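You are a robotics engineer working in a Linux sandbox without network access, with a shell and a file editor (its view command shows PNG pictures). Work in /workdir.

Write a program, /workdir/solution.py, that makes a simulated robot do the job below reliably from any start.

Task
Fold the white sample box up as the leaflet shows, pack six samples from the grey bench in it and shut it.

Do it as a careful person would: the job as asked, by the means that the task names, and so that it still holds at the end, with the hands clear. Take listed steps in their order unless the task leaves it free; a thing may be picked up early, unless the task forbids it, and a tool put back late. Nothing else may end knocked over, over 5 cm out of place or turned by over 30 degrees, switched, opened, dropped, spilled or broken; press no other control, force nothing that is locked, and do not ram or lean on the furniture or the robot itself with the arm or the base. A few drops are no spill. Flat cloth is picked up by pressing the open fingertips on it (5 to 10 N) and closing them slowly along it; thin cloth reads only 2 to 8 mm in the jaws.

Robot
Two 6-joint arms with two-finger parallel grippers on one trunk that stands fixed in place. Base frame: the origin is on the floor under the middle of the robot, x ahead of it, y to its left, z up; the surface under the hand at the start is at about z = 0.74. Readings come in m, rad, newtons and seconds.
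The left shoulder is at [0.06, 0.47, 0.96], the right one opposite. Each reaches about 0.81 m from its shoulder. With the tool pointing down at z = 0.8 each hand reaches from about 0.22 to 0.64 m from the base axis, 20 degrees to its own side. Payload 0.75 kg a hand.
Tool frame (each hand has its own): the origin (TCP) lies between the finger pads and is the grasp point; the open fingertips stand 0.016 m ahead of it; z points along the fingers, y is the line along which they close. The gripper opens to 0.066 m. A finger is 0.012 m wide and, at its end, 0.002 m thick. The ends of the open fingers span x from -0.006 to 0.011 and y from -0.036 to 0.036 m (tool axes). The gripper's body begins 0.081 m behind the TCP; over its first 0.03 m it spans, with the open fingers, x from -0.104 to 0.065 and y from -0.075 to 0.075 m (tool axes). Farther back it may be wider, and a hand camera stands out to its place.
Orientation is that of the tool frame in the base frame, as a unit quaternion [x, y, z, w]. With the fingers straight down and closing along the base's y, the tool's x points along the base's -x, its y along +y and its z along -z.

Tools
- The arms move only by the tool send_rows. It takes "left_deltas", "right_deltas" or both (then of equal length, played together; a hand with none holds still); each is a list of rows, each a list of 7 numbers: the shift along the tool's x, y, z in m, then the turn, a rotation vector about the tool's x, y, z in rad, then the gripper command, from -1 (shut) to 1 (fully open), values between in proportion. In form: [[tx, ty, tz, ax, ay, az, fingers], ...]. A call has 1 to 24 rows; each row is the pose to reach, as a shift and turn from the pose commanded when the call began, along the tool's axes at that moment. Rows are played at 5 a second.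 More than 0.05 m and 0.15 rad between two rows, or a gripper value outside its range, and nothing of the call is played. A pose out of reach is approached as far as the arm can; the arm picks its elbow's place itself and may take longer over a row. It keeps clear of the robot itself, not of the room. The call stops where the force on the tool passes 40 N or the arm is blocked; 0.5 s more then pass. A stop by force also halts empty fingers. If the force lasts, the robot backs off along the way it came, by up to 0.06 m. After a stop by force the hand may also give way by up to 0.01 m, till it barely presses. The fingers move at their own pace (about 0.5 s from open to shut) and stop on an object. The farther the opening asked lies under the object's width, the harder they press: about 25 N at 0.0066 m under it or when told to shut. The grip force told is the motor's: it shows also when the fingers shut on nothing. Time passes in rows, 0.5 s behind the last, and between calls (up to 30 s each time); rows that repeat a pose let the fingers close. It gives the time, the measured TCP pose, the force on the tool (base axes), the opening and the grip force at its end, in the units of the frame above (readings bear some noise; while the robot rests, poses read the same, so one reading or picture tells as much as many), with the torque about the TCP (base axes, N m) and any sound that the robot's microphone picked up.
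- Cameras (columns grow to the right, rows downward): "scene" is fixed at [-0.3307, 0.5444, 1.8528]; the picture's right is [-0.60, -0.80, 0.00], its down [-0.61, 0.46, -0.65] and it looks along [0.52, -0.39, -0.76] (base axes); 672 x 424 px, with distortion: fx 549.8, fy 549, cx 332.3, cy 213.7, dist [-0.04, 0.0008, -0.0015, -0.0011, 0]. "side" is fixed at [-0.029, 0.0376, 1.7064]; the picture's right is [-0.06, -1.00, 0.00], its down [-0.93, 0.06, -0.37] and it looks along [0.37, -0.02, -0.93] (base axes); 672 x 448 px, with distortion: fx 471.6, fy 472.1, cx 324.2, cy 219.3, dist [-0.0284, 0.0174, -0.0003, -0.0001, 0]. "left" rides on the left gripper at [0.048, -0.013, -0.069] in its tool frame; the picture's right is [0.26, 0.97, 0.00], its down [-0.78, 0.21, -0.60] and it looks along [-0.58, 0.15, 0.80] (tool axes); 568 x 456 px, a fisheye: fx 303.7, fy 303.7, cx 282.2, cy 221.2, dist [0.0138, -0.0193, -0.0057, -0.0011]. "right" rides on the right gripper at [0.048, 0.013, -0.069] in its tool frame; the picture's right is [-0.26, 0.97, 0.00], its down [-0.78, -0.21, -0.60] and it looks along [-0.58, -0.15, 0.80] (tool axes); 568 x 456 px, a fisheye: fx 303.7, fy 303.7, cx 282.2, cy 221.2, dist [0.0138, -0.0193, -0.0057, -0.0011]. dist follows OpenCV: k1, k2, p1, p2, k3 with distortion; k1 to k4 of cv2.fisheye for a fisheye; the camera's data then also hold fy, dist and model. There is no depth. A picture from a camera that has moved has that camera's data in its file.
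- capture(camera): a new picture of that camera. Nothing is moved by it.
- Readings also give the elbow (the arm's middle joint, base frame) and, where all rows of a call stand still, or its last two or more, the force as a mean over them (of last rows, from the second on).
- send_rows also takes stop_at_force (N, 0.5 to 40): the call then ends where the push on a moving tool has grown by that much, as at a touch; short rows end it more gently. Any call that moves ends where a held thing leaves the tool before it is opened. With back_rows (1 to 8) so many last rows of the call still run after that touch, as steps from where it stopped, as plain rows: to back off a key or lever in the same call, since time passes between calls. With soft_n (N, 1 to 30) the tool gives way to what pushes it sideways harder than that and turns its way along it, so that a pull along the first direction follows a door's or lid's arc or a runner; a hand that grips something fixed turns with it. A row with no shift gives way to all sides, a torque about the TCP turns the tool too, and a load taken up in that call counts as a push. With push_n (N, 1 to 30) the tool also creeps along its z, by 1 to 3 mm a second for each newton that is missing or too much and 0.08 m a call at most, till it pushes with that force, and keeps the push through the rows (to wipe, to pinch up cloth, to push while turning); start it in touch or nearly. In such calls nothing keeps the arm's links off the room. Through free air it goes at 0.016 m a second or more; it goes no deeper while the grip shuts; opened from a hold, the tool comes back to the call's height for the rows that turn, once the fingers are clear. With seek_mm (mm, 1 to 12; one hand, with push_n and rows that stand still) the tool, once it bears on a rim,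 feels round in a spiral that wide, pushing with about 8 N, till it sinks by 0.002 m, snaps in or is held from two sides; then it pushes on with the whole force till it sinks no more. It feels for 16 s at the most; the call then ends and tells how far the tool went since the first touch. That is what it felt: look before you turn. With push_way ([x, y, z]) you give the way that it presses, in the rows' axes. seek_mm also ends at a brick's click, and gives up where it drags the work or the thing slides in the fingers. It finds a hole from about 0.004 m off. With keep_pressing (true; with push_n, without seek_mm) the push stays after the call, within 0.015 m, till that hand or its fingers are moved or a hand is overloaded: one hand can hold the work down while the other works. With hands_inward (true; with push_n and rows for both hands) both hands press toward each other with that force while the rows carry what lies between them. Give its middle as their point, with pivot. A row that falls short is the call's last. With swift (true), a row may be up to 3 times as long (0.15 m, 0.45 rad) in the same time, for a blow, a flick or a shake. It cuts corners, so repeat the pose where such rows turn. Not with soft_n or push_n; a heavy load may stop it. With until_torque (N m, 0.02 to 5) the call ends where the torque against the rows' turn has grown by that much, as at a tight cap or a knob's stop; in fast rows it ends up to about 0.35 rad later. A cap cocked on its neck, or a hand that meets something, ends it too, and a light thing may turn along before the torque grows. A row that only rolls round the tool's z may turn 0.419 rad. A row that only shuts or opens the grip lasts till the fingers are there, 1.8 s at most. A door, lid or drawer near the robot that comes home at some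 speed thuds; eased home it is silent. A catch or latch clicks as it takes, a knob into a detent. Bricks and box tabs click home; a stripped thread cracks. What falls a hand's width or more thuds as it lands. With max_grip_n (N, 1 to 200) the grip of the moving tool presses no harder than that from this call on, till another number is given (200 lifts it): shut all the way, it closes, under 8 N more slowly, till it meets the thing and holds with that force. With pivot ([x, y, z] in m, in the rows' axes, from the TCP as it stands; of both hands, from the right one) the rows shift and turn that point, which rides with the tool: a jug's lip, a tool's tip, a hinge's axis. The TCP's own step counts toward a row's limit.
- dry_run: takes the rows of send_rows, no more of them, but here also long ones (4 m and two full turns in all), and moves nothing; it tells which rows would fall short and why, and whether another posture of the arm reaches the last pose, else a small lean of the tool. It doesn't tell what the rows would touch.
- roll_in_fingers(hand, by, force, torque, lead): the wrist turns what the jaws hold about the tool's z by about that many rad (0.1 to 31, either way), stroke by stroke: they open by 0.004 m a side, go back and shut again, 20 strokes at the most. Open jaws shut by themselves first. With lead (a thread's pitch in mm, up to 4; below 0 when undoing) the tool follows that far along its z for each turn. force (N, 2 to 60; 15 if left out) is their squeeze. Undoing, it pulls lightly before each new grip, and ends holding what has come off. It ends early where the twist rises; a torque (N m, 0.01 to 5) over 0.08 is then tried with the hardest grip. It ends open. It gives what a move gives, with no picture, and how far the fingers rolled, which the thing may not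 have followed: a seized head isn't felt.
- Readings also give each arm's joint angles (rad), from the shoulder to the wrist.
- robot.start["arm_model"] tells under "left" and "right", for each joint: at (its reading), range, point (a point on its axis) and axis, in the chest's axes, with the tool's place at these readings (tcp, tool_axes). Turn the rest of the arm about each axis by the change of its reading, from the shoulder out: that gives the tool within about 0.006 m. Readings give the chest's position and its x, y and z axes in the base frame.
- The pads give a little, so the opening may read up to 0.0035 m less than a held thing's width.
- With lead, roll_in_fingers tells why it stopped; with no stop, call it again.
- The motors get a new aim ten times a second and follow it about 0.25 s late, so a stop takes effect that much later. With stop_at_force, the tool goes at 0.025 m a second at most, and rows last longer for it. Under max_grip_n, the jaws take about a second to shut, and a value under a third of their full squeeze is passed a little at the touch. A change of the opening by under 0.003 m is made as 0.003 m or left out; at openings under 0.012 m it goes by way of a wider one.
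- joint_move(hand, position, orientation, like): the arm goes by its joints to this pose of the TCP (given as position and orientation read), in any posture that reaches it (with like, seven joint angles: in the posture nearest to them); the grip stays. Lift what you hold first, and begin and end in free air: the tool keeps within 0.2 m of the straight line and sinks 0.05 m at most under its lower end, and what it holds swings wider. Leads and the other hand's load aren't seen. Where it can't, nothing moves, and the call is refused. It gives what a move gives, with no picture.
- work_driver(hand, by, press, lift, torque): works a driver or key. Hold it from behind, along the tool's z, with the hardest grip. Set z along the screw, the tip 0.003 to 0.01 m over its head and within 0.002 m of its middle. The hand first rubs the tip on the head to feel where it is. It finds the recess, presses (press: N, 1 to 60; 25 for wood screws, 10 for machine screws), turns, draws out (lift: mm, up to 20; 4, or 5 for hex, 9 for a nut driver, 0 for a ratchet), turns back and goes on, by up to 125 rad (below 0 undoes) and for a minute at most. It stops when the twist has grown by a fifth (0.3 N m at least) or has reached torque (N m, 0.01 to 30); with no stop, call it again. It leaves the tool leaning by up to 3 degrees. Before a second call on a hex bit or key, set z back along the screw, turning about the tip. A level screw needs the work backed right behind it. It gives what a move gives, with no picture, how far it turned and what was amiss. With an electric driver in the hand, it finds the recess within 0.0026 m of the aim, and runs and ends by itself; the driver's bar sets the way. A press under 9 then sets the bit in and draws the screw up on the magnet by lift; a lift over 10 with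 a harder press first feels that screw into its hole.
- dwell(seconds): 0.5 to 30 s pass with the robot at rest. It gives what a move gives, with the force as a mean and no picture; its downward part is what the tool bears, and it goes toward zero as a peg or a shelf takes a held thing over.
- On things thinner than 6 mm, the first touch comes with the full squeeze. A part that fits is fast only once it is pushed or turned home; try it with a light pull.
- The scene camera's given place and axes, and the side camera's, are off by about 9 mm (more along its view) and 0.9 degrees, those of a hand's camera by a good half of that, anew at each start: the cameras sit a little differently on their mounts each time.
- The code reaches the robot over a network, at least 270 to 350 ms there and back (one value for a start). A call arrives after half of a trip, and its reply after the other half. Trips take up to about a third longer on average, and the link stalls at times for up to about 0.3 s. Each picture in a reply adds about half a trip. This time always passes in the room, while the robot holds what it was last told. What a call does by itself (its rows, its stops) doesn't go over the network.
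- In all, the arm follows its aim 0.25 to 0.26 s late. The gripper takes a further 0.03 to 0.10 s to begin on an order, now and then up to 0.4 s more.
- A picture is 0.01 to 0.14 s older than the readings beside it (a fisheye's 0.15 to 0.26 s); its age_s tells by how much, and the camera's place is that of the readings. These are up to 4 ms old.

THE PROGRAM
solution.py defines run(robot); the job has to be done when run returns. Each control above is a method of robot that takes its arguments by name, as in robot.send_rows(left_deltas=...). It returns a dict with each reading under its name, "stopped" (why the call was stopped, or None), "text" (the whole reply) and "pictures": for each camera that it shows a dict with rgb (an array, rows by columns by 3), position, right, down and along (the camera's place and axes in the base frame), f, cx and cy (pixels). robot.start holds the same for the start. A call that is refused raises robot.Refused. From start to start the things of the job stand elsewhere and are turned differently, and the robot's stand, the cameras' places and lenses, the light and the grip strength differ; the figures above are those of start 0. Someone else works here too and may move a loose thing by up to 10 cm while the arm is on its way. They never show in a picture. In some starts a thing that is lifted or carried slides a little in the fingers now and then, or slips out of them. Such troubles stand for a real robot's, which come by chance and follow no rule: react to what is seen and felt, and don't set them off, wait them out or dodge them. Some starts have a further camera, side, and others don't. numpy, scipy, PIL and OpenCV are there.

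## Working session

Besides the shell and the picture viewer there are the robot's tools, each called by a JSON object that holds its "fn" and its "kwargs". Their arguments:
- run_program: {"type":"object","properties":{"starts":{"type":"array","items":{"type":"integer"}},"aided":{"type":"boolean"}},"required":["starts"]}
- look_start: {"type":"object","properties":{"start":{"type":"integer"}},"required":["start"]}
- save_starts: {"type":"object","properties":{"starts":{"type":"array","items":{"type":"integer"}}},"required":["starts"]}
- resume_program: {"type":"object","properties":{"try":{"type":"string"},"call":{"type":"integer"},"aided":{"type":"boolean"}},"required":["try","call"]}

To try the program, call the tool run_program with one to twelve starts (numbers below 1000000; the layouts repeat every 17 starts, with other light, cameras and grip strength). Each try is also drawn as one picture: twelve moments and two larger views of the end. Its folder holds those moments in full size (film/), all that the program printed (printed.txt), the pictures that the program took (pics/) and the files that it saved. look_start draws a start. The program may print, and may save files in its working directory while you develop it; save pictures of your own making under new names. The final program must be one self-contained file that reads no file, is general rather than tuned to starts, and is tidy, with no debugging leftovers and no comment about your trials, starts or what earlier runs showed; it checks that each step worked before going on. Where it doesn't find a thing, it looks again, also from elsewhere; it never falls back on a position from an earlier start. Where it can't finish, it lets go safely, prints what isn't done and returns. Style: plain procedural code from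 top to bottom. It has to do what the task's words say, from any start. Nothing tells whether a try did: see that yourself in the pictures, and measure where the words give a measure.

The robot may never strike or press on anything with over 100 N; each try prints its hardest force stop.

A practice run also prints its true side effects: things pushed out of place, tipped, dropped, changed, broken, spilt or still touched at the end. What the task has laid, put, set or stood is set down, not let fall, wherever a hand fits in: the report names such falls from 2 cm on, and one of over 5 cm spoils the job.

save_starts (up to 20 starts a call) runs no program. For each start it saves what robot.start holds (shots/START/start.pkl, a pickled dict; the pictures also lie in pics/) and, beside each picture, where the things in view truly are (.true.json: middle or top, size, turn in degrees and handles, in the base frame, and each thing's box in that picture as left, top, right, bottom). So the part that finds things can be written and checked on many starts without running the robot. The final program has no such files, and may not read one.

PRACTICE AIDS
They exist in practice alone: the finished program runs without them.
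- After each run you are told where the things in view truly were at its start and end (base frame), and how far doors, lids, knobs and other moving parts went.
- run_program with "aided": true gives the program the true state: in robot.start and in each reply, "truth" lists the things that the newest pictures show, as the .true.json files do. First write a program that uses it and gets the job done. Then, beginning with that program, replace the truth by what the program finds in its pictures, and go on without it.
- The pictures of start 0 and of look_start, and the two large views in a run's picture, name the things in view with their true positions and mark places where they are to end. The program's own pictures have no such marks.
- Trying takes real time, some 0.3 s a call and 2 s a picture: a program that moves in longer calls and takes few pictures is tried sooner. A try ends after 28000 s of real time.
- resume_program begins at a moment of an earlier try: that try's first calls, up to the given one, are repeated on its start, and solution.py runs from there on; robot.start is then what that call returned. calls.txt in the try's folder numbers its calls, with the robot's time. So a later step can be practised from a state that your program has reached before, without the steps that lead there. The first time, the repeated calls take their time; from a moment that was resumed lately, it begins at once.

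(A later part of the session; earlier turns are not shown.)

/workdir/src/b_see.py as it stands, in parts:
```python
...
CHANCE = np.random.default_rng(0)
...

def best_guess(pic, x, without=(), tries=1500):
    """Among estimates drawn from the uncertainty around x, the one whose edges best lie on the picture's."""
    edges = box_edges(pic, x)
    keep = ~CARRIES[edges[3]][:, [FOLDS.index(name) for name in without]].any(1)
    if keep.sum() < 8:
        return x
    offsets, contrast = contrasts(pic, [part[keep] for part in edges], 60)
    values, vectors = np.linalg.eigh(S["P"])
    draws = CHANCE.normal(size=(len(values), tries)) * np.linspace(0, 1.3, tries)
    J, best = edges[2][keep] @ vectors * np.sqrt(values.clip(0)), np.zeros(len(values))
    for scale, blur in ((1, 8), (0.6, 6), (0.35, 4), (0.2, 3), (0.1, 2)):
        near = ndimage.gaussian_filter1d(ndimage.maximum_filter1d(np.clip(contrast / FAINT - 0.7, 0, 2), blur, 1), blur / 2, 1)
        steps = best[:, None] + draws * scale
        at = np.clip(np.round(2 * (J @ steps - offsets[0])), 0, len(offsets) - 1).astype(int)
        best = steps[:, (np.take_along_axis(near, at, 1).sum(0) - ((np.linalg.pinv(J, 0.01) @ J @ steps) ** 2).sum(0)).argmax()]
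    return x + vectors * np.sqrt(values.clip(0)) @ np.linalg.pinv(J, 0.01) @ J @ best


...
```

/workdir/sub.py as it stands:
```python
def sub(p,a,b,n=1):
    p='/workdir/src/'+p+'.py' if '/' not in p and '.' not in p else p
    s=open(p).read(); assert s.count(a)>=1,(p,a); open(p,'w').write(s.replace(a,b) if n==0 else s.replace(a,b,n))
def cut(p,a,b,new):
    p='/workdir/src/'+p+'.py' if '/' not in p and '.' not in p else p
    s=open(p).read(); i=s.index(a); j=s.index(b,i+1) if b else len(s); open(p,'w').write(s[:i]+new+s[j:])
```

```bash
cd /workdir && cat src/g_lid.py src/h_run.py | head -c 29800
```

```text
# ---------------------------------------------------------------- the lid

def front_grip():
    return flipped(pose_at(on_box(0, -77.5, 20), -Z, box_way(0, 1)), X)


def grip_front():
    """The right hand holds the tray by its front wall."""
    if "right" not in S["pins"]:
        make_room("right")
        travel("right", shifted(front_grip(), Z * 0.05), 0.04)
        look("right")
        T = front_grip()
        play({"right": toward("right", T) + [row(T)] + [row(T, 0)] * 4 + [row(T, 0, -Z * 8)] * 2})
        expect(0.006 < S["reply"]["right_width"] < 0.012, "I missed the front wall")
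        keep_pressing("right")


def raise_lid(again):
    """Tip the tray so that the lid leaves the bench, slip a finger under it, and swing it up with the back wall."""
    def fork(chord, slope, depth):
        out = box_way(0, 1)
        tip = on_box(-30, 81.5, 1.5) + ray(out, chord) * 0.232 + ray(out, 180 + max(slope, chord)) * depth * MM
        return row(flipped(finger_at(tip, ray(out, 180 + slope), ray(out, 90 + slope), JAW), X), JAW)

    grip_front()
    if angle_of("back wall") < 25:
        first, top = max(12, angle_of("back wall") + 0.8 * angle_of("lid") - 2), 100 + 4 * again
        doubt(["back wall"], range(0, 60, 2))
        travel("left", *fork(first, 28, -25)[:2])
        tipped = [row(about(on_box(0, -83), box_way(1, 0), angle) @ meant("right"), 0, -Z * 8) for angle in np.linspace(0, 17 + 12 - first, 8)]
        play({"right": tipped + tipped[-1:] * 2})
        keep_pressing("right")
        play({"left": [fork(first, 28, depth) for depth in np.linspace(-25, 45, 7)]})
        play({"right": tipped[::-1] + tipped[:1] * 2})
        keep_pressing("right")
        play({"left": [fork(*p) for p in stages((first, 28, 45), (30, 38, 50), (60, 45, 55), (top, 58, 60))]})
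        play({"left": [fork(*p) for p in stages((top, 58, 60), (60, 50, 45), (45, 45, 20), (45, 45, -30), step=8)]})
        set_fold("back wall", 38, 6)
        set_fold("lid", 2, 3)
        forget_box(0.002, 1)
    inspect_lid()
    expect(angle_of("back wall") > 25, "the lid did not stay up")


def inspect_lid():
    travel("left", view_pose("left", on_box(0, 215, 100), 0.23, -Z - 0.1 * box_way(0, 1), box_way(1, 0)), JAW, 0.22)
    check_folds("left")


def bend_in_air(name, spot, along, stops):
    """Take a flap of the raised lid by its faces and carry it through (back wall, flap) angles."""
    G = pose_at(np.array([*spot, 1.5]) * MM, along, -Z)

    def grip(wall, angle, back=0.0):
        return panel(name, {"back wall": wall, name: angle}) @ G @ frame(p=-Z * back)

    travel("left", grip(angle_of("back wall"), angle_of(name), 0.05), 0.05, height=0.22)
    look("left")
    first = angle_of("back wall"), angle_of(name)
    play({"left": [row(grip(*first, back)) for back in (0.05, 0.04, 0.03, 0.02, 0.01, 0, 0)] + [row(grip(*first), 0)] * 4})
    expect(0.0008 < S["reply"]["left_width"] < 0.005, "I missed the " + name)
    doubt([name], range(0, 70, 3))
    play({"left": [row(grip(*p)) for p in stages(first, stops[0])]})
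    play({"left": [row(grip(*p)) for p in stages(*stops)] + [row(grip(*stops[1]), 0.025)] * 3 + [row(grip(*stops[1], back)) for back in (0.015, 0.03, 0.05)]})
    set_fold("back wall", 35, 4)
    set_fold("lid", angle_of("lid"), 3)
    set_fold(name, stops[1][1] - 3, 4)


def bend_lid_flaps(again):
    """The wings are bent only so far that they stay springy: their friction on the sides keeps the lid shut."""
    for name, spot, along, stops in (("left lid wing", (-117.5, 250), (0.24, -0.97, 0), ((42, 98), (42, 52))),
                                     ("right lid wing", (117.5, 250), (-0.24, -0.97, 0), ((42, 98), (42, 52))),
                                     ("lid flap", (-30, 301), (0, -1, 0), ((24, 112), (36, 60)))):
        if angle_of(name) < 30:
            grip_front()
            bend_in_air(name, spot, along, stops)
            inspect_lid()
            expect(angle_of(name) >= 30, f"the {name} did not stay bent")
    withdraw("left")


# ---------------------------------------------------------------- packing

SLOTS = ((55, 35), (-54, 35), (0.5, 35), (55, -31), (-54, -31), (0.5, -31))


def carry_box(x, y, yaw):
    """Slide the tray by its front wall."""
    goal = frame(turn(Z, yaw), [x, y, BENCH])
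    if len(between(box_pose(), goal, 0.015, 5)) > 1:
        grip_front()
        T = meant("right")
        end = goal @ inv(box_pose()) @ T
        del S["pins"]["right"]
        play({"right": [row(P, 0, -Z * 2) for P in between(T, end, 0.01, 2)] + [row(end, 0, -Z * 2)] + [row(end, 0.04)] * 3 + [row(shifted(end, Z * up)) for up in (0.02, 0.04, 0.06)]})
        set_box(goal, 0.004, 2)


def lay_flat(grip, x):
    """A sample that is lost over the front wall may lean on it or stand. Stroke down and away on both sides of the wall, so that it lies flat."""
    for y, way in ((-64, 1), (-92, -1)):
        stroke = [box_pose() @ frame(p=np.array([x, y + way * out, z]) * MM) @ grip for out, z in stages((0, 70), (0, 50), (19, 14), (44, 14), (44, 34), step=6)]
        travel("right", stroke[0], 0, 0.078)
        play({"right": [row(P) for P in stroke]})
    forget_box(0.002, 1)


def put_in(grip, x, y):
    """Carry the held sample low, lift it over the front wall and set it down, with the outer finger clear of the side. False if it was lost."""
    def pose(y, z):
        return box_pose() @ frame(p=np.array([x, y, z]) * MM) @ grip

    def carry(*stops):
        play({"right": [row(P) for A, B in zip((meant("right"),) + stops, stops) for P in between(A, B, 0.02) + [B]]})
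        return holding()

    lifted = shifted(meant("right"), Z * 0.027)
    if not carry(lifted, pose(y, 30) if in_box(lifted) else pose(-126, 27)):
        return False
    if not in_box(lifted) and not carry(pose(-122, 59), pose(-31, 59), pose(-31, 30), pose(y, 30)):
        S["tumbled"] = True
        lay_flat(grip, x)
        return False
    look("right")
    T, width = pose(y, 3), S["reply"]["right_width"]
    play({"right": toward("right", shifted(T, Z * 0.003), step=0.009) + [row(T), row(T)]})
    held, T = holding(), shifted(T, -box_way(1, 0) * np.sign(round(x / 50)) * 0.0015)
    play({"right": [row(T, width + 0.004)] * 3 + [row(shifted(T, Z * up)) for up in (0.005, 0.012, 0.03, 0.05)]})
    forget_box(0.002, 1)
    return held


def bare_slots(pic):
    """The places in the tray where card shows, not wood."""
    eye, warmth, bare = eye_of(pic, S["x"])[0], warmth_of(pic), set()
    whiteness = pic["grey"] / pic["white"] - warmth + np.median(warmth[pic["grey"] > 0.8 * pic["white"]])
    for x, y in SLOTS:
        spots = np.array([on_box(x + a, y + b, 21) for a in range(-14, 15, 7) for b in range(-18, 19, 6)])
        seen = sample(whiteness, project(pic, eye, spots))[~hidden(pic, eye[:3, 3], spots)]
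        expect(np.isfinite(seen).sum() > 8, "I can't see into the tray")
        if np.nanmedian(seen) > 0.4:
            bare.add((x, y))
    return bare


def find_astray():
    """A sample that has fallen into the tray, as a list of one or none."""
    for x in (0, -50):
        for T in samples_in(inspect("right", x, 0), 0.55):
            if in_box(T) and all(np.linalg.norm(T[:3, 3] - on_box(*slot)) > 0.025 for slot in S["packed"]):
                return [T]
    return []


def pack(again):
    carry_box(0.41, -0.12, -10)
    grip = flipped(pose_at(Z * 0.012, -Z, X), -Y)
    for _ in range(12):
        S["packed"] -= bare_slots(inspect("right", 0, 0))
        free = [slot for slot in SLOTS if slot not in S["packed"]]
        if not free:
            return
        if len(S["samples"]) != len(free):
            astray = find_astray()
            S["samples"] = astray + find_samples(len(free) - len(astray))
        S["samples"].sort(key=lambda T: np.linalg.norm(T[:3, 3] - on_box(0, 0)))
        sample = S["samples"].pop(0)
        if pick(sample if sample[0, 0] > 0 else sample @ frame(turn(Z, 180)), grip) and put_in(grip, *free[0]):
            S["packed"].add(free[0])
    raise Setback("the samples could not be packed")


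# ---------------------------------------------------------------- shutting

def lid_at(theta, **flaps):
    """The folds when the lid stands theta degrees above the tray."""
    wall = min(90, 180 - theta - np.interp(theta, [80, 145], [10, 0]))
    return dict(zip(LID, (wall, 180 - theta - wall)), **{name.replace("_", " "): angle for name, angle in flaps.items()})


def lid_angle():
    return 180 - angle_of("back wall") - angle_of("lid")


def set_lid(theta, spread):
    for name, angle in lid_at(theta).items():
        set_fold(name, angle, spread)


def near_corner(theta, wing, depth, slope):
    """The left fingertips astride the lid's near crease, pushing the lid."""
    folds = lid_at(theta, left_lid_wing=wing)
    inner, down = on_panel("lid", -62, 241.5, folds)
    outer = on_panel("left lid wing", -92.5 - depth, 241.5, folds)[0]
    across = unit(inner - outer)
    T = flipped(pose_at((inner + outer) / 2, -np.cross(across, np.cross(ray(box_way(0, 1), slope), across)), across), -Y)
    return row(shifted(T, -down * 0.005 * abs(T[:3, 0] @ down)), np.linalg.norm(inner - outer), down * 1.5)


def near_wing(theta, wing, push=0.0):
    """One left fingertip on the near wing, the other just over the lid."""
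    folds, width = lid_at(theta, left_lid_wing=wing), 0.064
    lid, outer = panel("lid", folds), on_panel("left lid wing", -121.5, 243.5, folds)[0]
    x, y, z = put(inv(lid), outer)
    across = unit(put(lid, [x + np.sqrt(width ** 2 - (z + 0.006) ** 2), y, -0.006]) - outer)
    T = flipped(finger_at(outer, -np.cross(across, np.cross(ray(box_way(0, 1), 62), across)), across, width), -Y)
    return row(T, width, box_way(1, 0) * push, outer)


def far_wing(theta, wing, push=0.0, back=0.0, opening=0.0):
    """The right hand's grip on the faces of the far wing."""
    G = pose_at(np.array([118.5, 246.5, 1.5]) * MM, turn(Z, -37) @ -Y, Z)
    return row(panel("right lid wing", lid_at(theta, right_lid_wing=wing)) @ G @ frame(p=-Z * back), opening, box_way(-1, 0) * push)


def front_corner(theta, flap, behind, depth, push=0.0):
    """The right fingertips astride the lid's front crease."""
    folds = lid_at(theta, lid_flap=flap)
    upper = on_panel("lid", 45, 279.5 - behind, folds)[0]
    lower, inward = on_panel("lid flap", 45, 279.5 + depth, folds)
    T = flipped(pose_at((upper + lower) / 2, np.cross(box_way(1, 0), lower - upper), lower - upper), X)
    return row(T, np.linalg.norm(lower - upper), inward * push)


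def short_of(hand, way):
    """How far the fingertips are short of where they are meant to be, along a direction."""
    return (put(meant(hand), TIP) - put(where(hand), TIP)) @ way


def backstop(hand, x, y, z, lean, height):
    """Stand the fingertips against a wall, so that the tray can't slide that way."""
    side = own_side(hand)
    T = flipped(pose_at(on_box(x, y, z), turn(box_way(-side, 0), lean) @ -Z, box_way(1, 0)), -Y)
    travel(hand, shifted(T, box_way(0, side) * 0.02), 0.05, height)
    move(hand, T, step=0.006)


def lean_lid():
    first = lid_angle() + 18
    backstop("right", 0, -86, 33, 40, 0.09)
    stops = [stop for stop in ((163, 5, 35, 42), (120, 5, 35, 45), (90, 5, 35, 55), (70, 20, 35, 60), (53, 35, 34, 62)) if stop[0] < first + 20]
    travel("left", shifted(near_corner(*stops[0])[0], box_way(0, 1) * 0.05), 0.064, height=0.17)
    play({"left": [near_corner(*p) for p in stages(*stops)]})
    set_lid(53, 2)
    forget_box(0.002, 1)
    look("left")
    move("right", shifted(meant("right"), box_way(0, -1, 1) * 0.03))


def wings_in():
    """Squeeze both wings in against each other and lower them between the sides."""
    def squeeze(*stops, step=5):
        path = stages(*stops, step=step)
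        play({"left": [near_wing(p[0], p[1], p[3]) for p in path], "right": [far_wing(p[0], p[2], p[3]) for p in path]})

    travel("right", far_wing(lid_angle(), angle_of("right lid wing"), 0, 0.06)[0], 0.04, height=0.06)
    look("right")
    theta, wing, push = lid_angle(), angle_of("right lid wing"), 5.0
    play({"right": [far_wing(theta, wing, 0, back, 0.04) for back in (0.05, 0.04, 0.03, 0.02, 0.01, 0, 0)] + [far_wing(theta, wing)] * 4})
    expect(0.0008 < S["reply"]["right_width"] < 0.005, "I missed the far wing")
    move("left", *near_wing(theta, 40)[:2], 0.005)
    squeeze((theta, 40, wing, 0), (53, 50, 60, 0), (53, 98, 95, push))
    for high, low in ((53, 53), (53, 53), (53, 48), (48, 44), (44, 39), (39, 34)):
        before, push = push, np.clip(push + 300 * (short_of("left", box_way(1, 0)) + short_of("right", box_way(-1, 0))), 2, 12)
        squeeze((high, 98, 95, before), (low, 98, 95, push), (low, 98, 95, push), step=2.5)
    squeeze((34, 98, 95, push), (34, 88, 90, 0.7 * push), (34, 80, 88, 0))
    astride_lid = near_corner(34, 55, 30, 60)
    play({"left": toward("left", *astride_lid[:2], 0.005) + [astride_lid]})
    play({"right": [far_wing(34, 90, 0, back, 0.008) for back in (0, 0, 0, 0.01, 0.025, 0.05, 0.075)]})
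    play({"left": [near_corner(*p) for p in stages((34, 55, 30, 60), (22, 55, 26, 58), step=3)]})
    set_lid(22, 2)
    for name in WINGS:
        set_fold(name, 88, 3)
    forget_box(0.003, 1.5)
    look("right")


def on_lid(theta, lean, force=0.0, up=0.0):
    """One right fingertip on the lid, near its front crease."""
    spot = on_panel("lid", 45, 253.5, lid_at(theta))[0] + Z * up
    return row(flipped(finger_at(spot, ray(box_way(0, 1), 270 + lean), box_way(0, -1), 0.05), X), 0.05, -Z * force, spot)


def press_home(rows):
    play({"right": rows + [on_lid(0, -5, force) for force in (4, 8, 12, 12)]})
    play({"right": [on_lid(0, -5, force) for force in (6, 0)] + [on_lid(0, -5, 0, up) for up in (0.005, 0.02, 0.06)]})
    set_lid(0, 2)


def tuck_in():
    """Bend the lid's flap down behind the front wall and press the lid home."""
    T, opening, _ = front_corner(22, 45, 30, 28)
    travel("right", shifted(T, Z * 0.03), opening, height=0.14)
    move("right", T, step=0.008)
    move("left", shifted(meant("left"), box_way(0, 0.7, 1) * 0.05))
    backstop("left", -20, 86, 36, 45, 0.11)
    play({"right": [front_corner(*p) for p in stages((22, 45, 30, 28, 0), (22, 56, 30, 27, 0), (21, 108, 26, 24, 7))]})
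    play({"right": [front_corner(*p) for p in stages((21, 108, 26, 24, 7), (9, 106, 26, 21, 7), step=2)]})
    press_home([on_lid(*p) for p in stages((9, 35), (8, 5), (0, -5), step=4)])
    move("left", shifted(meant("left"), box_way(0, 1, 1) * 0.05))
    set_fold("lid flap", 89, 2)
    forget_box(0.008, 3)


def shut(again):
    if lid_angle() > 100:
        carry_box(0.41, -0.12, -10)
    flaps = WINGS + ["lid flap"]
    doubt(LID + flaps, stages((30, 0, 48, 48, 56), (50, 25, 48, 48, 56), (52, 55, 50, 50, 56), (90, 50, 88, 88, 56), (90, 80, 88, 88, 70), (90, 92, 88, 88, 88), step=3))
    if lid_angle() > 45:
        lean_lid()
        wings_in()
    for name in flaps:
        doubt([name], [*range(-5, 25, 5), 88])
    if lid_angle() > 14:
        tuck_in()
    else:
        travel("right", *on_lid(16, -5)[:2], height=0.12)
        press_home([on_lid(theta, -5) for theta in range(14, -1, -2)])
    withdraw("left")
    travel("right", view_pose("right", on_box(0, -20, 45), 0.23, box_way(0.5, 0, -1), box_way(0, 1)), JAW, 0.12)
    check_folds("right")
    expect(lid_angle() < 4 + again, "the lid is not down")
    expect(min(map(angle_of, flaps)) > 50, "a flap of the lid is outside the tray")


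# ---------------------------------------------------------------- the job

STEPS = (("finding the blank", survey),
         ("putting the samples aside", clear_bench),
         ("starting the sides", start_sides),
         ("folding the sides up", fold_sides),
         ("turning the front ears in", fold_front_ears),
         ("rolling the front wall over", fold_front),
         ("turning the back ears in", fold_back_ears),
         ("raising the back wall", raise_lid),
         ("bending the lid's flaps", bend_lid_flaps),
         ("packing the samples", pack),
         ("shutting the lid", shut))
TRIES = 4


def stand_back():
    """Put down what is held and take both hands away."""
    if holding() and "taken" in S:
        set_down(S["taken"], 0.07)
    for hand in sorted(HANDS, key=lambda hand: hand in S["pins"]):
        let_go(hand, 0.05 * (put(where(hand), TIP)[2] < BENCH + 0.2))
    for hand in HANDS:
        withdraw(hand)


def carry_out(step):
    """Try a step till it works. After a setback, let go and see afresh how the box stands."""
    for again in range(TRIES):
        try:
            if again:
                stand_back()
                find_box()
            step(again)
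            S["doubts"] = {}
            return True
        except (Setback, S["robot"].Refused) as trouble:
            print("Setback:", trouble)
    return False


def run(robot):
    begin(robot)
    for number, (_, step) in enumerate(STEPS):
        if not carry_out(step):
            print("Not done:", ", ".join(name for name, _ in STEPS[number:]))
            break
    else:
        print("The box is folded, packed and shut.")
    try:
        stand_back()
    except (Setback, robot.Refused) as trouble:
        print("The hands could not be taken away:", trouble)
```

```bash
cd /workdir && cat > tmp/lint.py <<'EOF'
import ast, re, sys
src = open('solution.py').read()
tree = ast.parse(src)
loads = {}
for n in ast.walk(tree):
    if isinstance(n, ast.Name) and isinstance(n.ctx, ast.Load):
        loads[n.id] = loads.get(n.id, 0) + 1
for n in tree.body:
    if isinstance(n, (ast.FunctionDef, ast.ClassDef)) and n.name not in loads and n.name != 'run':
        print('unused def', n.name)
    if isinstance(n, ast.Assign):
        for t in ast.walk(n):
            if isinstance(t, ast.Name) and isinstance(t.ctx, ast.Store) and t.id not in loads:
                print('unused global', t.id)
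for f in ast.walk(tree):
    if isinstance(f, ast.FunctionDef):
        used = {n.id for n in ast.walk(f) if isinstance(n, ast.Name) and isinstance(n.ctx, ast.Load)}
        for a in f.args.args:
            if a.arg not in used and a.arg != 'again':
                print('unused arg', f.name, a.arg)
        for n in ast.walk(f):
            if isinstance(n, ast.Name) and isinstance(n.ctx, ast.Store) and n.id not in used and n.id != '_':
                print('unused local', f.name, n.id)
# defaults never overridden
defs = {f.name: f for f in ast.walk(tree) if isinstance(f, ast.FunctionDef)}
for name, f in defs.items():
    nd = len(f.args.defaults)
    for i, a in enumerate(f.args.args):
        if i >= len(f.args.args) - nd:
            calls = [c for c in ast.walk(tree) if isinstance(c, ast.Call) and isinstance(c.func, ast.Name) and c.func.id == name]
            if not any(len(c.args) > i or any(isinstance(x, ast.Starred) for x in c.args) or any(k.arg == a.arg for k in c.keywords) for c in calls):
                print('default never overridden', name, a.arg)
keys = set(re.findall(r'S\["(\w+)"\]', src))
print(sorted(keys))
print('longest line', max(map(len, src.splitlines())))
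print([w for w in ('open(', 'truth', 'pickle', 'sleep', 'imwrite') if w in src])
EOF
python3 tmp/lint.py; cp solution.py cand_083.py
```

```text
default never overridden best_guess tries
['P', 'adrift', 'aim', 'calibrated', 'clicks', 'doubts', 'drag', 'goal', 'lost', 'mount', 'opening', 'packed', 'pins', 'q', 'reply', 'robot', 'samples', 'strain', 'taken', 'tcp_fix', 'tumbled', 'x']
longest line 191
[]
```

```bash
cd /workdir && python3 - <<'EOF'
from sub import sub
sub('src/b_see.py', 'def best_guess(pic, x, without=(), tries=1500):', 'def best_guess(pic, x, without=()):')
sub('src/b_see.py', 'draws = CHANCE.normal(size=(len(values), tries)) * np.linspace(0, 1.3, tries)', 'draws = CHANCE.normal(size=(len(values), 1500)) * np.linspace(0, 1.3, 1500)')
EOF
cat src/[a-w]*_*.py > solution.py; python3 tmp/lint.py; python3 -c "import solution"; cp solution.py cand_083.py
```

```text
['P', 'adrift', 'aim', 'calibrated', 'clicks', 'doubts', 'drag', 'goal', 'lost', 'mount', 'opening', 'packed', 'pins', 'q', 'reply', 'robot', 'samples', 'strain', 'taken', 'tcp_fix', 'tumbled', 'x']
longest line 191
[]
```

{"fn": "run_program", "kwargs": {"starts": [2000,2001,2002,2003,2004,2005,2006,2007,2008,2009,2010,2011]}}

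```text
start 2000: the program ran to its end; ended at 1025 s after 390 calls; force stops 0; side effects: none; picture: runs/083_start2000/film.png
truly, at the start (base frame, m): white sample box middle [0.48, 0.226, 0.741], turned 1.0 degrees; sample middle [0.414, -0.045, 0.749], turned -101.0 degrees; white sample box inside top [0.48, 0.228, 0.743], turned 1.0 degrees; sample middle [0.547, -0.108, 0.749], turned -69.0 degrees; sample middle [0.347, -0.136, 0.749], turned -111.0 degrees; sample middle [0.313, -0.037, 0.749], turned -60.0 degrees; sample middle [0.462, -0.192, 0.749], turned -83.0 degrees; sample middle [0.551, -0.187, 0.749], turned -87.0 degrees; white sample box left front ear middle [0.362, 0.118, 0.741], turned to -0.0 degrees (shut 90.0, open 0.0); white sample box left side middle [0.361, 0.225, 0.741], turned to 0.0 degrees (shut 90.0, open 0.0); white sample box front wall middle [0.481, 0.122, 0.741], turned to -0.0 degrees (shut 90.0, open 0.0); white sample box wall top middle [0.482, 0.096, 0.741], turned to -0.0 degrees (shut 90.0, open 0.0); white sample box inner wall middle [0.482, 0.071, 0.741], turned to 0.0 degrees (shut 90.0, open 0.0); white sample box left back ear middle [0.36, 0.329, 0.741], turned to 0.0 degrees (shut 90.0, open 0.0); white sample box back wall middle [0.479, 0.331, 0.741], turned to -0.0 degrees (shut 90.0, open 0.0); white sample box right front ear middle [0.6, 0.121, 0.741], turned to -0.0 degrees (shut 90.0, open 0.0)
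truly, at the end (base frame, m): white sample box middle [0.406, -0.129, 0.741], turned -8.0 degrees; sample middle [0.401, -0.161, 0.752], turned 171.0 degrees; white sample box inside top [0.407, -0.127, 0.743], turned -8.0 degrees; sample middle [0.348, -0.151, 0.752], turned 171.0 degrees; sample middle [0.412, -0.095, 0.752], turned 171.0 degrees; sample middle [0.456, -0.168, 0.752], turned 171.0 degrees; sample middle [0.358, -0.087, 0.752], turned 170.0 degrees; sample middle [0.466, -0.106, 0.752], turned 171.0 degrees; white sample box wall top middle [0.395, -0.207, 0.786], turned to 90.7 degrees (shut 90.0, open 0.0); white sample box front wall middle [0.394, -0.21, 0.764], turned to 89.3 degrees (shut 90.0, open 0.0); white sample box left front ear middle [0.328, -0.197, 0.764], turned to 89.6 degrees (shut 90.0, open 0.0); white sample box inner wall middle [0.396, -0.203, 0.764], turned to 88.4 degrees (shut 90.0, open 0.0); white sample box lid flap middle [0.396, -0.2, 0.762], turned to 88.4 degrees (shut 90.0, open 0.0); white sample box right front ear middle [0.462, -0.217, 0.764], turned to 89.6 degrees (shut 90.0, open 0.0); white sample box lid middle [0.407, -0.125, 0.783], turned to 91.9 degrees (shut 90.0, open 0.0); white sample box left side middle [0.311, -0.115, 0.764], turned to 89.4 degrees (shut 90.0, open 0.0)
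truly, parts that move: white sample box left front ear turns from 90 (shut) to 0 (open) degrees: -0 at the start, -78.9 to 158.6 on the way, 89.6 at the end; white sample box left side turns from 90 (shut) to 0 (open) degrees: 0 at the start, 0 to 161.2 on the way, 89.4 at the end; white sample box front wall turns from 90 (shut) to 0 (open) degrees: -0 at the start, -0 to 90.2 on the way, 89.3 at the end; white sample box wall top turns from 90 (shut) to 0 (open) degrees: -0 at the start, -0 to 97.7 on the way, 90.7 at the end; white sample box inner wall turns from 90 (shut) to 0 (open) degrees: 0 at the start, 0 to 111 on the way, 88.4 at the end; white sample box left back ear turns from 90 (shut) to 0 (open) degrees: 0 at the start, -78.9 to 166.5 on the way, 90 at the end; white sample box back wall turns from 90 (shut) to 0 (open) degrees: -0 at the start, -1.3 to 90.5 on the way, 90.5 at the end; white sample box right front ear turns from 90 (shut) to 0 (open) degrees: -0 at the start, -78.9 to 155.3 on the way, 89.6 at the end
The box is folded, packed and shut.

start 2001: the program ran to its end; ended at 974 s after 379 calls; force stops 0; side effects: none; picture: runs/083_start2001/film.png
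truly, at the start (base frame, m): white sample box middle [0.533, 0.207, 0.741], turned 0.0 degrees; sample middle [0.57, -0.154, 0.749], turned -97.0 degrees; white sample box inside top [0.533, 0.209, 0.743], turned 0.0 degrees; sample middle [0.592, -0.058, 0.749], turned -84.0 degrees; sample middle [0.304, -0.13, 0.749], turned -98.0 degrees; sample middle [0.471, -0.072, 0.749], turned -79.0 degrees; sample middle [0.465, -0.196, 0.749], turned -77.0 degrees; sample middle [0.368, -0.035, 0.749], turned -81.0 degrees; white sample box left side middle [0.414, 0.208, 0.741], turned to 0.0 degrees (shut 90.0, open 0.0); white sample box left front ear middle [0.414, 0.101, 0.741], turned to -0.0 degrees (shut 90.0, open 0.0); white sample box left back ear middle [0.415, 0.311, 0.741], turned to 0.0 degrees (shut 90.0, open 0.0); white sample box front wall middle [0.533, 0.103, 0.741], turned to -0.0 degrees (shut 90.0, open 0.0); white sample box back wall middle [0.534, 0.312, 0.741], turned to -0.0 degrees (shut 90.0, open 0.0); white sample box wall top middle [0.533, 0.077, 0.741], turned to -0.0 degrees (shut 90.0, open 0.0); white sample box left lid wing middle [0.425, 0.414, 0.741], turned to 0.0 degrees (shut 90.0, open 0.0); white sample box inner wall middle [0.533, 0.052, 0.741], turned to 0.0 degrees (shut 90.0, open 0.0)
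truly, at the end (base frame, m): white sample box middle [0.405, -0.12, 0.741], turned -8.0 degrees; sample middle [0.401, -0.153, 0.752], turned 170.0 degrees; white sample box inside top [0.405, -0.118, 0.743], turned -8.0 degrees; sample middle [0.347, -0.144, 0.752], turned 171.0 degrees; sample middle [0.41, -0.086, 0.752], turned 171.0 degrees; sample middle [0.455, -0.162, 0.752], turned 170.0 degrees; sample middle [0.356, -0.079, 0.752], turned 170.0 degrees; sample middle [0.464, -0.097, 0.752], turned 171.0 degrees; white sample box wall top middle [0.393, -0.198, 0.787], turned to 89.5 degrees (shut 90.0, open 0.0); white sample box front wall middle [0.393, -0.201, 0.764], turned to 89.3 degrees (shut 90.0, open 0.0); white sample box left front ear middle [0.326, -0.187, 0.764], turned to 89.6 degrees (shut 90.0, open 0.0); white sample box inner wall middle [0.394, -0.194, 0.764], turned to 89.6 degrees (shut 90.0, open 0.0); white sample box lid flap middle [0.394, -0.19, 0.762], turned to 86.7 degrees (shut 90.0, open 0.0); white sample box right front ear middle [0.461, -0.207, 0.764], turned to 89.6 degrees (shut 90.0, open 0.0); white sample box lid middle [0.406, -0.114, 0.783], turned to 93.3 degrees (shut 90.0, open 0.0); white sample box left side middle [0.309, -0.106, 0.764], turned to 90.1 degrees (shut 90.0, open 0.0)
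truly, parts that move: white sample box left side turns from 90 (shut) to 0 (open) degrees: 0 at the start, 0 to 160.9 on the way, 90.1 at the end; white sample box left front ear turns from 90 (shut) to 0 (open) degrees: -0 at the start, -78.9 to 157.9 on the way, 89.6 at the end; white sample box left back ear turns from 90 (shut) to 0 (open) degrees: 0 at the start, -78.9 to 166.6 on the way, 89.5 at the end; white sample box front wall turns from 90 (shut) to 0 (open) degrees: -0 at the start, -0 to 90.4 on the way, 89.3 at the end; white sample box back wall turns from 90 (shut) to 0 (open) degrees: -0 at the start, -0.8 to 90.5 on the way, 89.2 at the end; white sample box wall top turns from 90 (shut) to 0 (open) degrees: -0 at the start, -0 to 90.9 on the way, 89.5 at the end; white sample box left lid wing turns from 90 (shut) to 0 (open) degrees: 0 at the start, 0 to 118.4 on the way, 87.7 at the end; white sample box inner wall turns from 90 (shut) to 0 (open) degrees: 0 at the start, 0 to 111.7 on the way, 89.6 at the end
The box is folded, packed and shut.

start 2002: the program ran to its end; ended at 1076 s after 387 calls; force stops 0; side effects: none; picture: runs/083_start2002/film.png
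truly, at the start (base frame, m): white sample box middle [0.498, 0.181, 0.741], turned 14.0 degrees; sample middle [0.417, -0.224, 0.749], turned -72.0 degrees; white sample box inside top [0.498, 0.183, 0.743], turned 14.0 degrees; sample middle [0.524, -0.204, 0.749], turned -96.0 degrees; sample middle [0.604, -0.223, 0.749], turned -89.0 degrees; sample middle [0.404, -0.106, 0.749], turned -66.0 degrees; sample middle [0.507, -0.094, 0.749], turned -88.0 degrees; sample middle [0.586, -0.095, 0.749], turned -61.0 degrees; white sample box left side middle [0.383, 0.152, 0.741], turned to 0.0 degrees (shut 90.0, open 0.0); white sample box left front ear middle [0.409, 0.049, 0.741], turned to -0.0 degrees (shut 90.0, open 0.0); white sample box left back ear middle [0.358, 0.253, 0.741], turned to 0.0 degrees (shut 90.0, open 0.0); white sample box front wall middle [0.524, 0.08, 0.741], turned to -0.0 degrees (shut 90.0, open 0.0); white sample box wall top middle [0.53, 0.055, 0.741], turned to -0.0 degrees (shut 90.0, open 0.0); white sample box inner wall middle [0.536, 0.03, 0.741], turned to 0.0 degrees (shut 90.0, open 0.0); white sample box back wall middle [0.473, 0.282, 0.741], turned to -0.0 degrees (shut 90.0, open 0.0); white sample box left lid wing middle [0.342, 0.355, 0.741], turned to 0.0 degrees (shut 90.0, open 0.0)
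truly, at the end (base frame, m): white sample box middle [0.415, -0.131, 0.741], turned -8.0 degrees; sample middle [0.356, -0.156, 0.752], turned 169.0 degrees; white sample box inside top [0.415, -0.129, 0.743], turned -8.0 degrees; sample middle [0.466, -0.172, 0.752], turned 171.0 degrees; sample middle [0.421, -0.096, 0.752], turned 172.0 degrees; sample middle [0.41, -0.162, 0.752], turned 172.0 degrees; sample middle [0.367, -0.089, 0.752], turned 171.0 degrees; sample middle [0.475, -0.107, 0.752], turned 171.0 degrees; white sample box wall top middle [0.403, -0.208, 0.786], turned to 90.8 degrees (shut 90.0, open 0.0); white sample box front wall middle [0.403, -0.212, 0.764], turned to 89.3 degrees (shut 90.0, open 0.0); white sample box left front ear middle [0.336, -0.198, 0.764], turned to 89.6 degrees (shut 90.0, open 0.0); white sample box inner wall middle [0.404, -0.205, 0.764], turned to 88.3 degrees (shut 90.0, open 0.0); white sample box lid flap middle [0.404, -0.201, 0.762], turned to 88.4 degrees (shut 90.0, open 0.0); white sample box right front ear middle [0.471, -0.218, 0.764], turned to 89.6 degrees (shut 90.0, open 0.0); white sample box lid middle [0.415, -0.126, 0.783], turned to 91.9 degrees (shut 90.0, open 0.0); white sample box left side middle [0.319, -0.117, 0.764], turned to 89.6 degrees (shut 90.0, open 0.0)
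truly, parts that move: white sample box left side turns from 90 (shut) to 0 (open) degrees: 0 at the start, 0 to 161.3 on the way, 89.6 at the end; white sample box left front ear turns from 90 (shut) to 0 (open) degrees: -0 at the start, -78.9 to 155.8 on the way, 89.6 at the end; white sample box left back ear turns from 90 (shut) to 0 (open) degrees: 0 at the start, -78.9 to 166.9 on the way, 90 at the end; white sample box front wall turns from 90 (shut) to 0 (open) degrees: -0 at the start, -0 to 90.4 on the way, 89.3 at the end; white sample box wall top turns from 90 (shut) to 0 (open) degrees: -0 at the start, -0 to 97.6 on the way, 90.8 at the end; white sample box inner wall turns from 90 (shut) to 0 (open) degrees: 0 at the start, 0 to 110.1 on the way, 88.3 at the end; white sample box back wall turns from 90 (shut) to 0 (open) degrees: -0 at the start, -1.3 to 90.5 on the way, 90.5 at the end; white sample box left lid wing turns from 90 (shut) to 0 (open) degrees: 0 at the start, 0 to 96.8 on the way, 87.6 at the end
The box is folded, packed and shut.

start 2003: the program ran to its end; ended at 1156 s after 445 calls; force stops 0; side effects: none; picture: runs/083_start2003/film.png
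truly, at the start (base frame, m): white sample box middle [0.397, 0.266, 0.741], turned -19.0 degrees; sample middle [0.526, -0.139, 0.749], turned -102.0 degrees; white sample box inside top [0.398, 0.268, 0.743], turned -19.0 degrees; sample middle [0.428, -0.007, 0.749], turned -59.0 degrees; sample middle [0.309, -0.021, 0.749], turned -87.0 degrees; sample middle [0.302, -0.117, 0.749], turned -92.0 degrees; sample middle [0.535, 0.058, 0.749], turned -55.0 degrees; sample middle [0.405, -0.09, 0.749], turned -89.0 degrees; white sample box back wall middle [0.431, 0.365, 0.741], turned to -0.0 degrees (shut 90.0, open 0.0); white sample box right side middle [0.51, 0.227, 0.741], turned to 0.0 degrees (shut 90.0, open 0.0); white sample box front wall middle [0.363, 0.168, 0.741], turned to -0.0 degrees (shut 90.0, open 0.0); white sample box left side middle [0.285, 0.306, 0.741], turned to 0.0 degrees (shut 90.0, open 0.0); white sample box right back ear middle [0.543, 0.325, 0.741], turned to 0.0 degrees (shut 90.0, open 0.0); white sample box wall top middle [0.354, 0.143, 0.741], turned to -0.0 degrees (shut 90.0, open 0.0); white sample box left back ear middle [0.319, 0.403, 0.741], turned to 0.0 degrees (shut 90.0, open 0.0); white sample box right front ear middle [0.475, 0.126, 0.741], turned to -0.0 degrees (shut 90.0, open 0.0)
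truly, at the end (base frame, m): white sample box middle [0.414, -0.116, 0.741], turned -10.0 degrees; sample middle [0.358, -0.137, 0.752], turned 170.0 degrees; white sample box inside top [0.414, -0.115, 0.743], turned -10.0 degrees; sample middle [0.46, -0.156, 0.752], turned 170.0 degrees; sample middle [0.365, -0.074, 0.752], turned 170.0 degrees; sample middle [0.418, -0.081, 0.752], turned 170.0 degrees; sample middle [0.676, -0.329, 0.749], turned -180.0 degrees; sample middle [0.472, -0.093, 0.752], turned 169.0 degrees; white sample box wall top middle [0.4, -0.194, 0.787], turned to 90.5 degrees (shut 90.0, open 0.0); white sample box front wall middle [0.4, -0.197, 0.764], turned to 89.4 degrees (shut 90.0, open 0.0); white sample box left front ear middle [0.334, -0.182, 0.764], turned to 89.6 degrees (shut 90.0, open 0.0); white sample box inner wall middle [0.401, -0.19, 0.764], turned to 88.6 degrees (shut 90.0, open 0.0); white sample box lid flap middle [0.456, 0.127, 0.869], turned to 55.9 degrees (shut 90.0, open 0.0); white sample box right front ear middle [0.468, -0.205, 0.764], turned to 89.6 degrees (shut 90.0, open 0.0); white sample box left lid wing middle [0.343, 0.077, 0.821], turned to 48.1 degrees (shut 90.0, open 0.0); white sample box left side middle [0.319, -0.1, 0.764], turned to 90.4 degrees (shut 90.0, open 0.0)
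truly, parts that move: white sample box back wall turns from 90 (shut) to 0 (open) degrees: -0 at the start, -1.3 to 34.1 on the way, 33.7 at the end; white sample box right side turns from 90 (shut) to 0 (open) degrees: 0 at the start, 0 to 160.8 on the way, 89.2 at the end; white sample box front wall turns from 90 (shut) to 0 (open) degrees: -0 at the start, -0 to 90.2 on the way, 89.4 at the end; white sample box left side turns from 90 (shut) to 0 (open) degrees: 0 at the start, 0 to 161.2 on the way, 90.4 at the end; white sample box right back ear turns from 90 (shut) to 0 (open) degrees: 0 at the start, -78.5 to 168.8 on the way, 89.1 at the end; white sample box wall top turns from 90 (shut) to 0 (open) degrees: -0 at the start, -0 to 98.3 on the way, 90.5 at the end; white sample box left back ear turns from 90 (shut) to 0 (open) degrees: 0 at the start, -78.9 to 165.3 on the way, 86.6 at the end; white sample box right front ear turns from 90 (shut) to 0 (open) degrees: -0 at the start, -78.6 to 156.2 on the way, 89.6 at the end
Setback: a pose was out of reach
Setback: a pose was out of reach
Setback: a pose was out of reach
Setback: a pose was out of reach
Not done: packing the samples, shutting the lid

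start 2004: the program ran to its end; ended at 1029 s after 385 calls; force stops 0; side effects: none; picture: runs/083_start2004/film.png
truly, at the start (base frame, m): white sample box middle [0.396, 0.194, 0.741], turned 28.0 degrees; sample middle [0.584, -0.186, 0.749], turned -118.0 degrees; white sample box inside top [0.395, 0.195, 0.743], turned 28.0 degrees; sample middle [0.347, -0.189, 0.749], turned -92.0 degrees; sample middle [0.424, -0.162, 0.749], turned -88.0 degrees; sample middle [0.334, -0.052, 0.749], turned -86.0 degrees; sample middle [0.547, -0.102, 0.749], turned -121.0 degrees; sample middle [0.434, -0.083, 0.749], turned -87.0 degrees; white sample box left front ear middle [0.342, 0.043, 0.741], turned to -0.0 degrees (shut 90.0, open 0.0); white sample box left side middle [0.291, 0.137, 0.741], turned to 0.0 degrees (shut 90.0, open 0.0); white sample box front wall middle [0.446, 0.102, 0.741], turned to -0.0 degrees (shut 90.0, open 0.0); white sample box wall top middle [0.458, 0.079, 0.741], turned to -0.0 degrees (shut 90.0, open 0.0); white sample box inner wall middle [0.47, 0.057, 0.741], turned to -0.0 degrees (shut 90.0, open 0.0); white sample box left back ear middle [0.242, 0.228, 0.741], turned to 0.0 degrees (shut 90.0, open 0.0); white sample box back wall middle [0.346, 0.285, 0.741], turned to -0.0 degrees (shut 90.0, open 0.0); white sample box right front ear middle [0.551, 0.157, 0.741], turned to -0.0 degrees (shut 90.0, open 0.0)
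truly, at the end (base frame, m): white sample box middle [0.406, -0.133, 0.741], turned -11.0 degrees; sample middle [0.397, -0.16, 0.752], turned 171.0 degrees; white sample box inside top [0.406, -0.131, 0.743], turned -11.0 degrees; sample middle [0.346, -0.152, 0.752], turned 170.0 degrees; sample middle [0.411, -0.099, 0.752], turned 169.0 degrees; sample middle [0.451, -0.173, 0.752], turned 169.0 degrees; sample middle [0.358, -0.089, 0.752], turned -11.0 degrees; sample middle [0.465, -0.11, 0.752], turned 168.0 degrees; white sample box wall top middle [0.391, -0.21, 0.787], turned to 89.8 degrees (shut 90.0, open 0.0); white sample box front wall middle [0.391, -0.213, 0.764], turned to 89.3 degrees (shut 90.0, open 0.0); white sample box inner wall middle [0.392, -0.206, 0.764], turned to 89.3 degrees (shut 90.0, open 0.0); white sample box left front ear middle [0.324, -0.197, 0.764], turned to 89.6 degrees (shut 90.0, open 0.0); white sample box lid flap middle [0.393, -0.203, 0.762], turned to 88.4 degrees (shut 90.0, open 0.0); white sample box right front ear middle [0.458, -0.222, 0.764], turned to 89.6 degrees (shut 90.0, open 0.0); white sample box lid middle [0.407, -0.128, 0.783], turned to 92.0 degrees (shut 90.0, open 0.0); white sample box left lid wing middle [0.315, -0.113, 0.766], turned to 87.6 degrees (shut 90.0, open 0.0)
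truly, parts that move: white sample box left front ear turns from 90 (shut) to 0 (open) degrees: -0 at the start, -78.9 to 160.5 on the way, 89.6 at the end; white sample box left side turns from 90 (shut) to 0 (open) degrees: 0 at the start, 0 to 161.1 on the way, 89.4 at the end; white sample box front wall turns from 90 (shut) to 0 (open) degrees: -0 at the start, -0 to 90.7 on the way, 89.3 at the end; white sample box wall top turns from 90 (shut) to 0 (open) degrees: -0 at the start, -0 to 98.5 on the way, 89.8 at the end; white sample box inner wall turns from 90 (shut) to 0 (open) degrees: -0 at the start, -0 to 110.3 on the way, 89.3 at the end; white sample box left back ear turns from 90 (shut) to 0 (open) degrees: 0 at the start, -78.9 to 167.2 on the way, 90 at the end; white sample box back wall turns from 90 (shut) to 0 (open) degrees: -0 at the start, -0.5 to 90.5 on the way, 90.5 at the end; white sample box right front ear turns from 90 (shut) to 0 (open) degrees: -0 at the start, -78.9 to 156.5 on the way, 89.6 at the end
The box is folded, packed and shut.

start 2005: the program ran to its end; ended at 1112 s after 426 calls; force stops 0; side effects: none; picture: runs/083_start2005/film.png
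truly, at the start (base frame, m): white sample box middle [0.404, 0.22, 0.741], turned -19.0 degrees; sample middle [0.56, -0.003, 0.749], turned -62.0 degrees; white sample box inside top [0.405, 0.222, 0.743], turned -19.0 degrees; sample middle [0.543, -0.134, 0.749], turned -99.0 degrees; sample middle [0.376, -0.159, 0.749], turned -74.0 degrees; sample middle [0.365, -0.041, 0.749], turned -124.0 degrees; sample middle [0.466, -0.034, 0.749], turned -127.0 degrees; sample middle [0.492, -0.218, 0.749], turned -93.0 degrees; white sample box back wall middle [0.438, 0.319, 0.741], turned to -0.0 degrees (shut 90.0, open 0.0); white sample box front wall middle [0.371, 0.121, 0.741], turned to -0.0 degrees (shut 90.0, open 0.0); white sample box right side middle [0.517, 0.182, 0.741], turned to 0.0 degrees (shut 90.0, open 0.0); white sample box left side middle [0.291, 0.258, 0.741], turned to 0.0 degrees (shut 90.0, open 0.0); white sample box wall top middle [0.362, 0.097, 0.741], turned to -0.0 degrees (shut 90.0, open 0.0); white sample box right back ear middle [0.55, 0.28, 0.741], turned to 0.0 degrees (shut 90.0, open 0.0); white sample box right front ear middle [0.483, 0.081, 0.741], turned to -0.0 degrees (shut 90.0, open 0.0); white sample box inner wall middle [0.354, 0.073, 0.741], turned to 0.0 degrees (shut 90.0, open 0.0)
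truly, at the end (base frame, m): white sample box middle [0.413, -0.137, 0.741], turned -8.0 degrees; sample middle [0.409, -0.169, 0.752], turned 170.0 degrees; white sample box inside top [0.413, -0.135, 0.743], turned -8.0 degrees; sample middle [0.355, -0.162, 0.752], turned 172.0 degrees; sample middle [0.419, -0.106, 0.752], turned 172.0 degrees; sample middle [0.463, -0.178, 0.752], turned 171.0 degrees; sample middle [0.365, -0.096, 0.752], turned 170.0 degrees; sample middle [0.474, -0.114, 0.752], turned 170.0 degrees; white sample box wall top middle [0.402, -0.215, 0.786], turned to 91.2 degrees (shut 90.0, open 0.0); white sample box left front ear middle [0.334, -0.205, 0.764], turned to 89.6 degrees (shut 90.0, open 0.0); white sample box front wall middle [0.401, -0.218, 0.764], turned to 89.3 degrees (shut 90.0, open 0.0); white sample box inner wall middle [0.402, -0.211, 0.764], turned to 87.9 degrees (shut 90.0, open 0.0); white sample box lid flap middle [0.403, -0.208, 0.762], turned to 88.4 degrees (shut 90.0, open 0.0); white sample box right front ear middle [0.469, -0.224, 0.764], turned to 89.6 degrees (shut 90.0, open 0.0); white sample box lid middle [0.414, -0.132, 0.783], turned to 92.0 degrees (shut 90.0, open 0.0); white sample box left side middle [0.317, -0.123, 0.764], turned to 89.9 degrees (shut 90.0, open 0.0)
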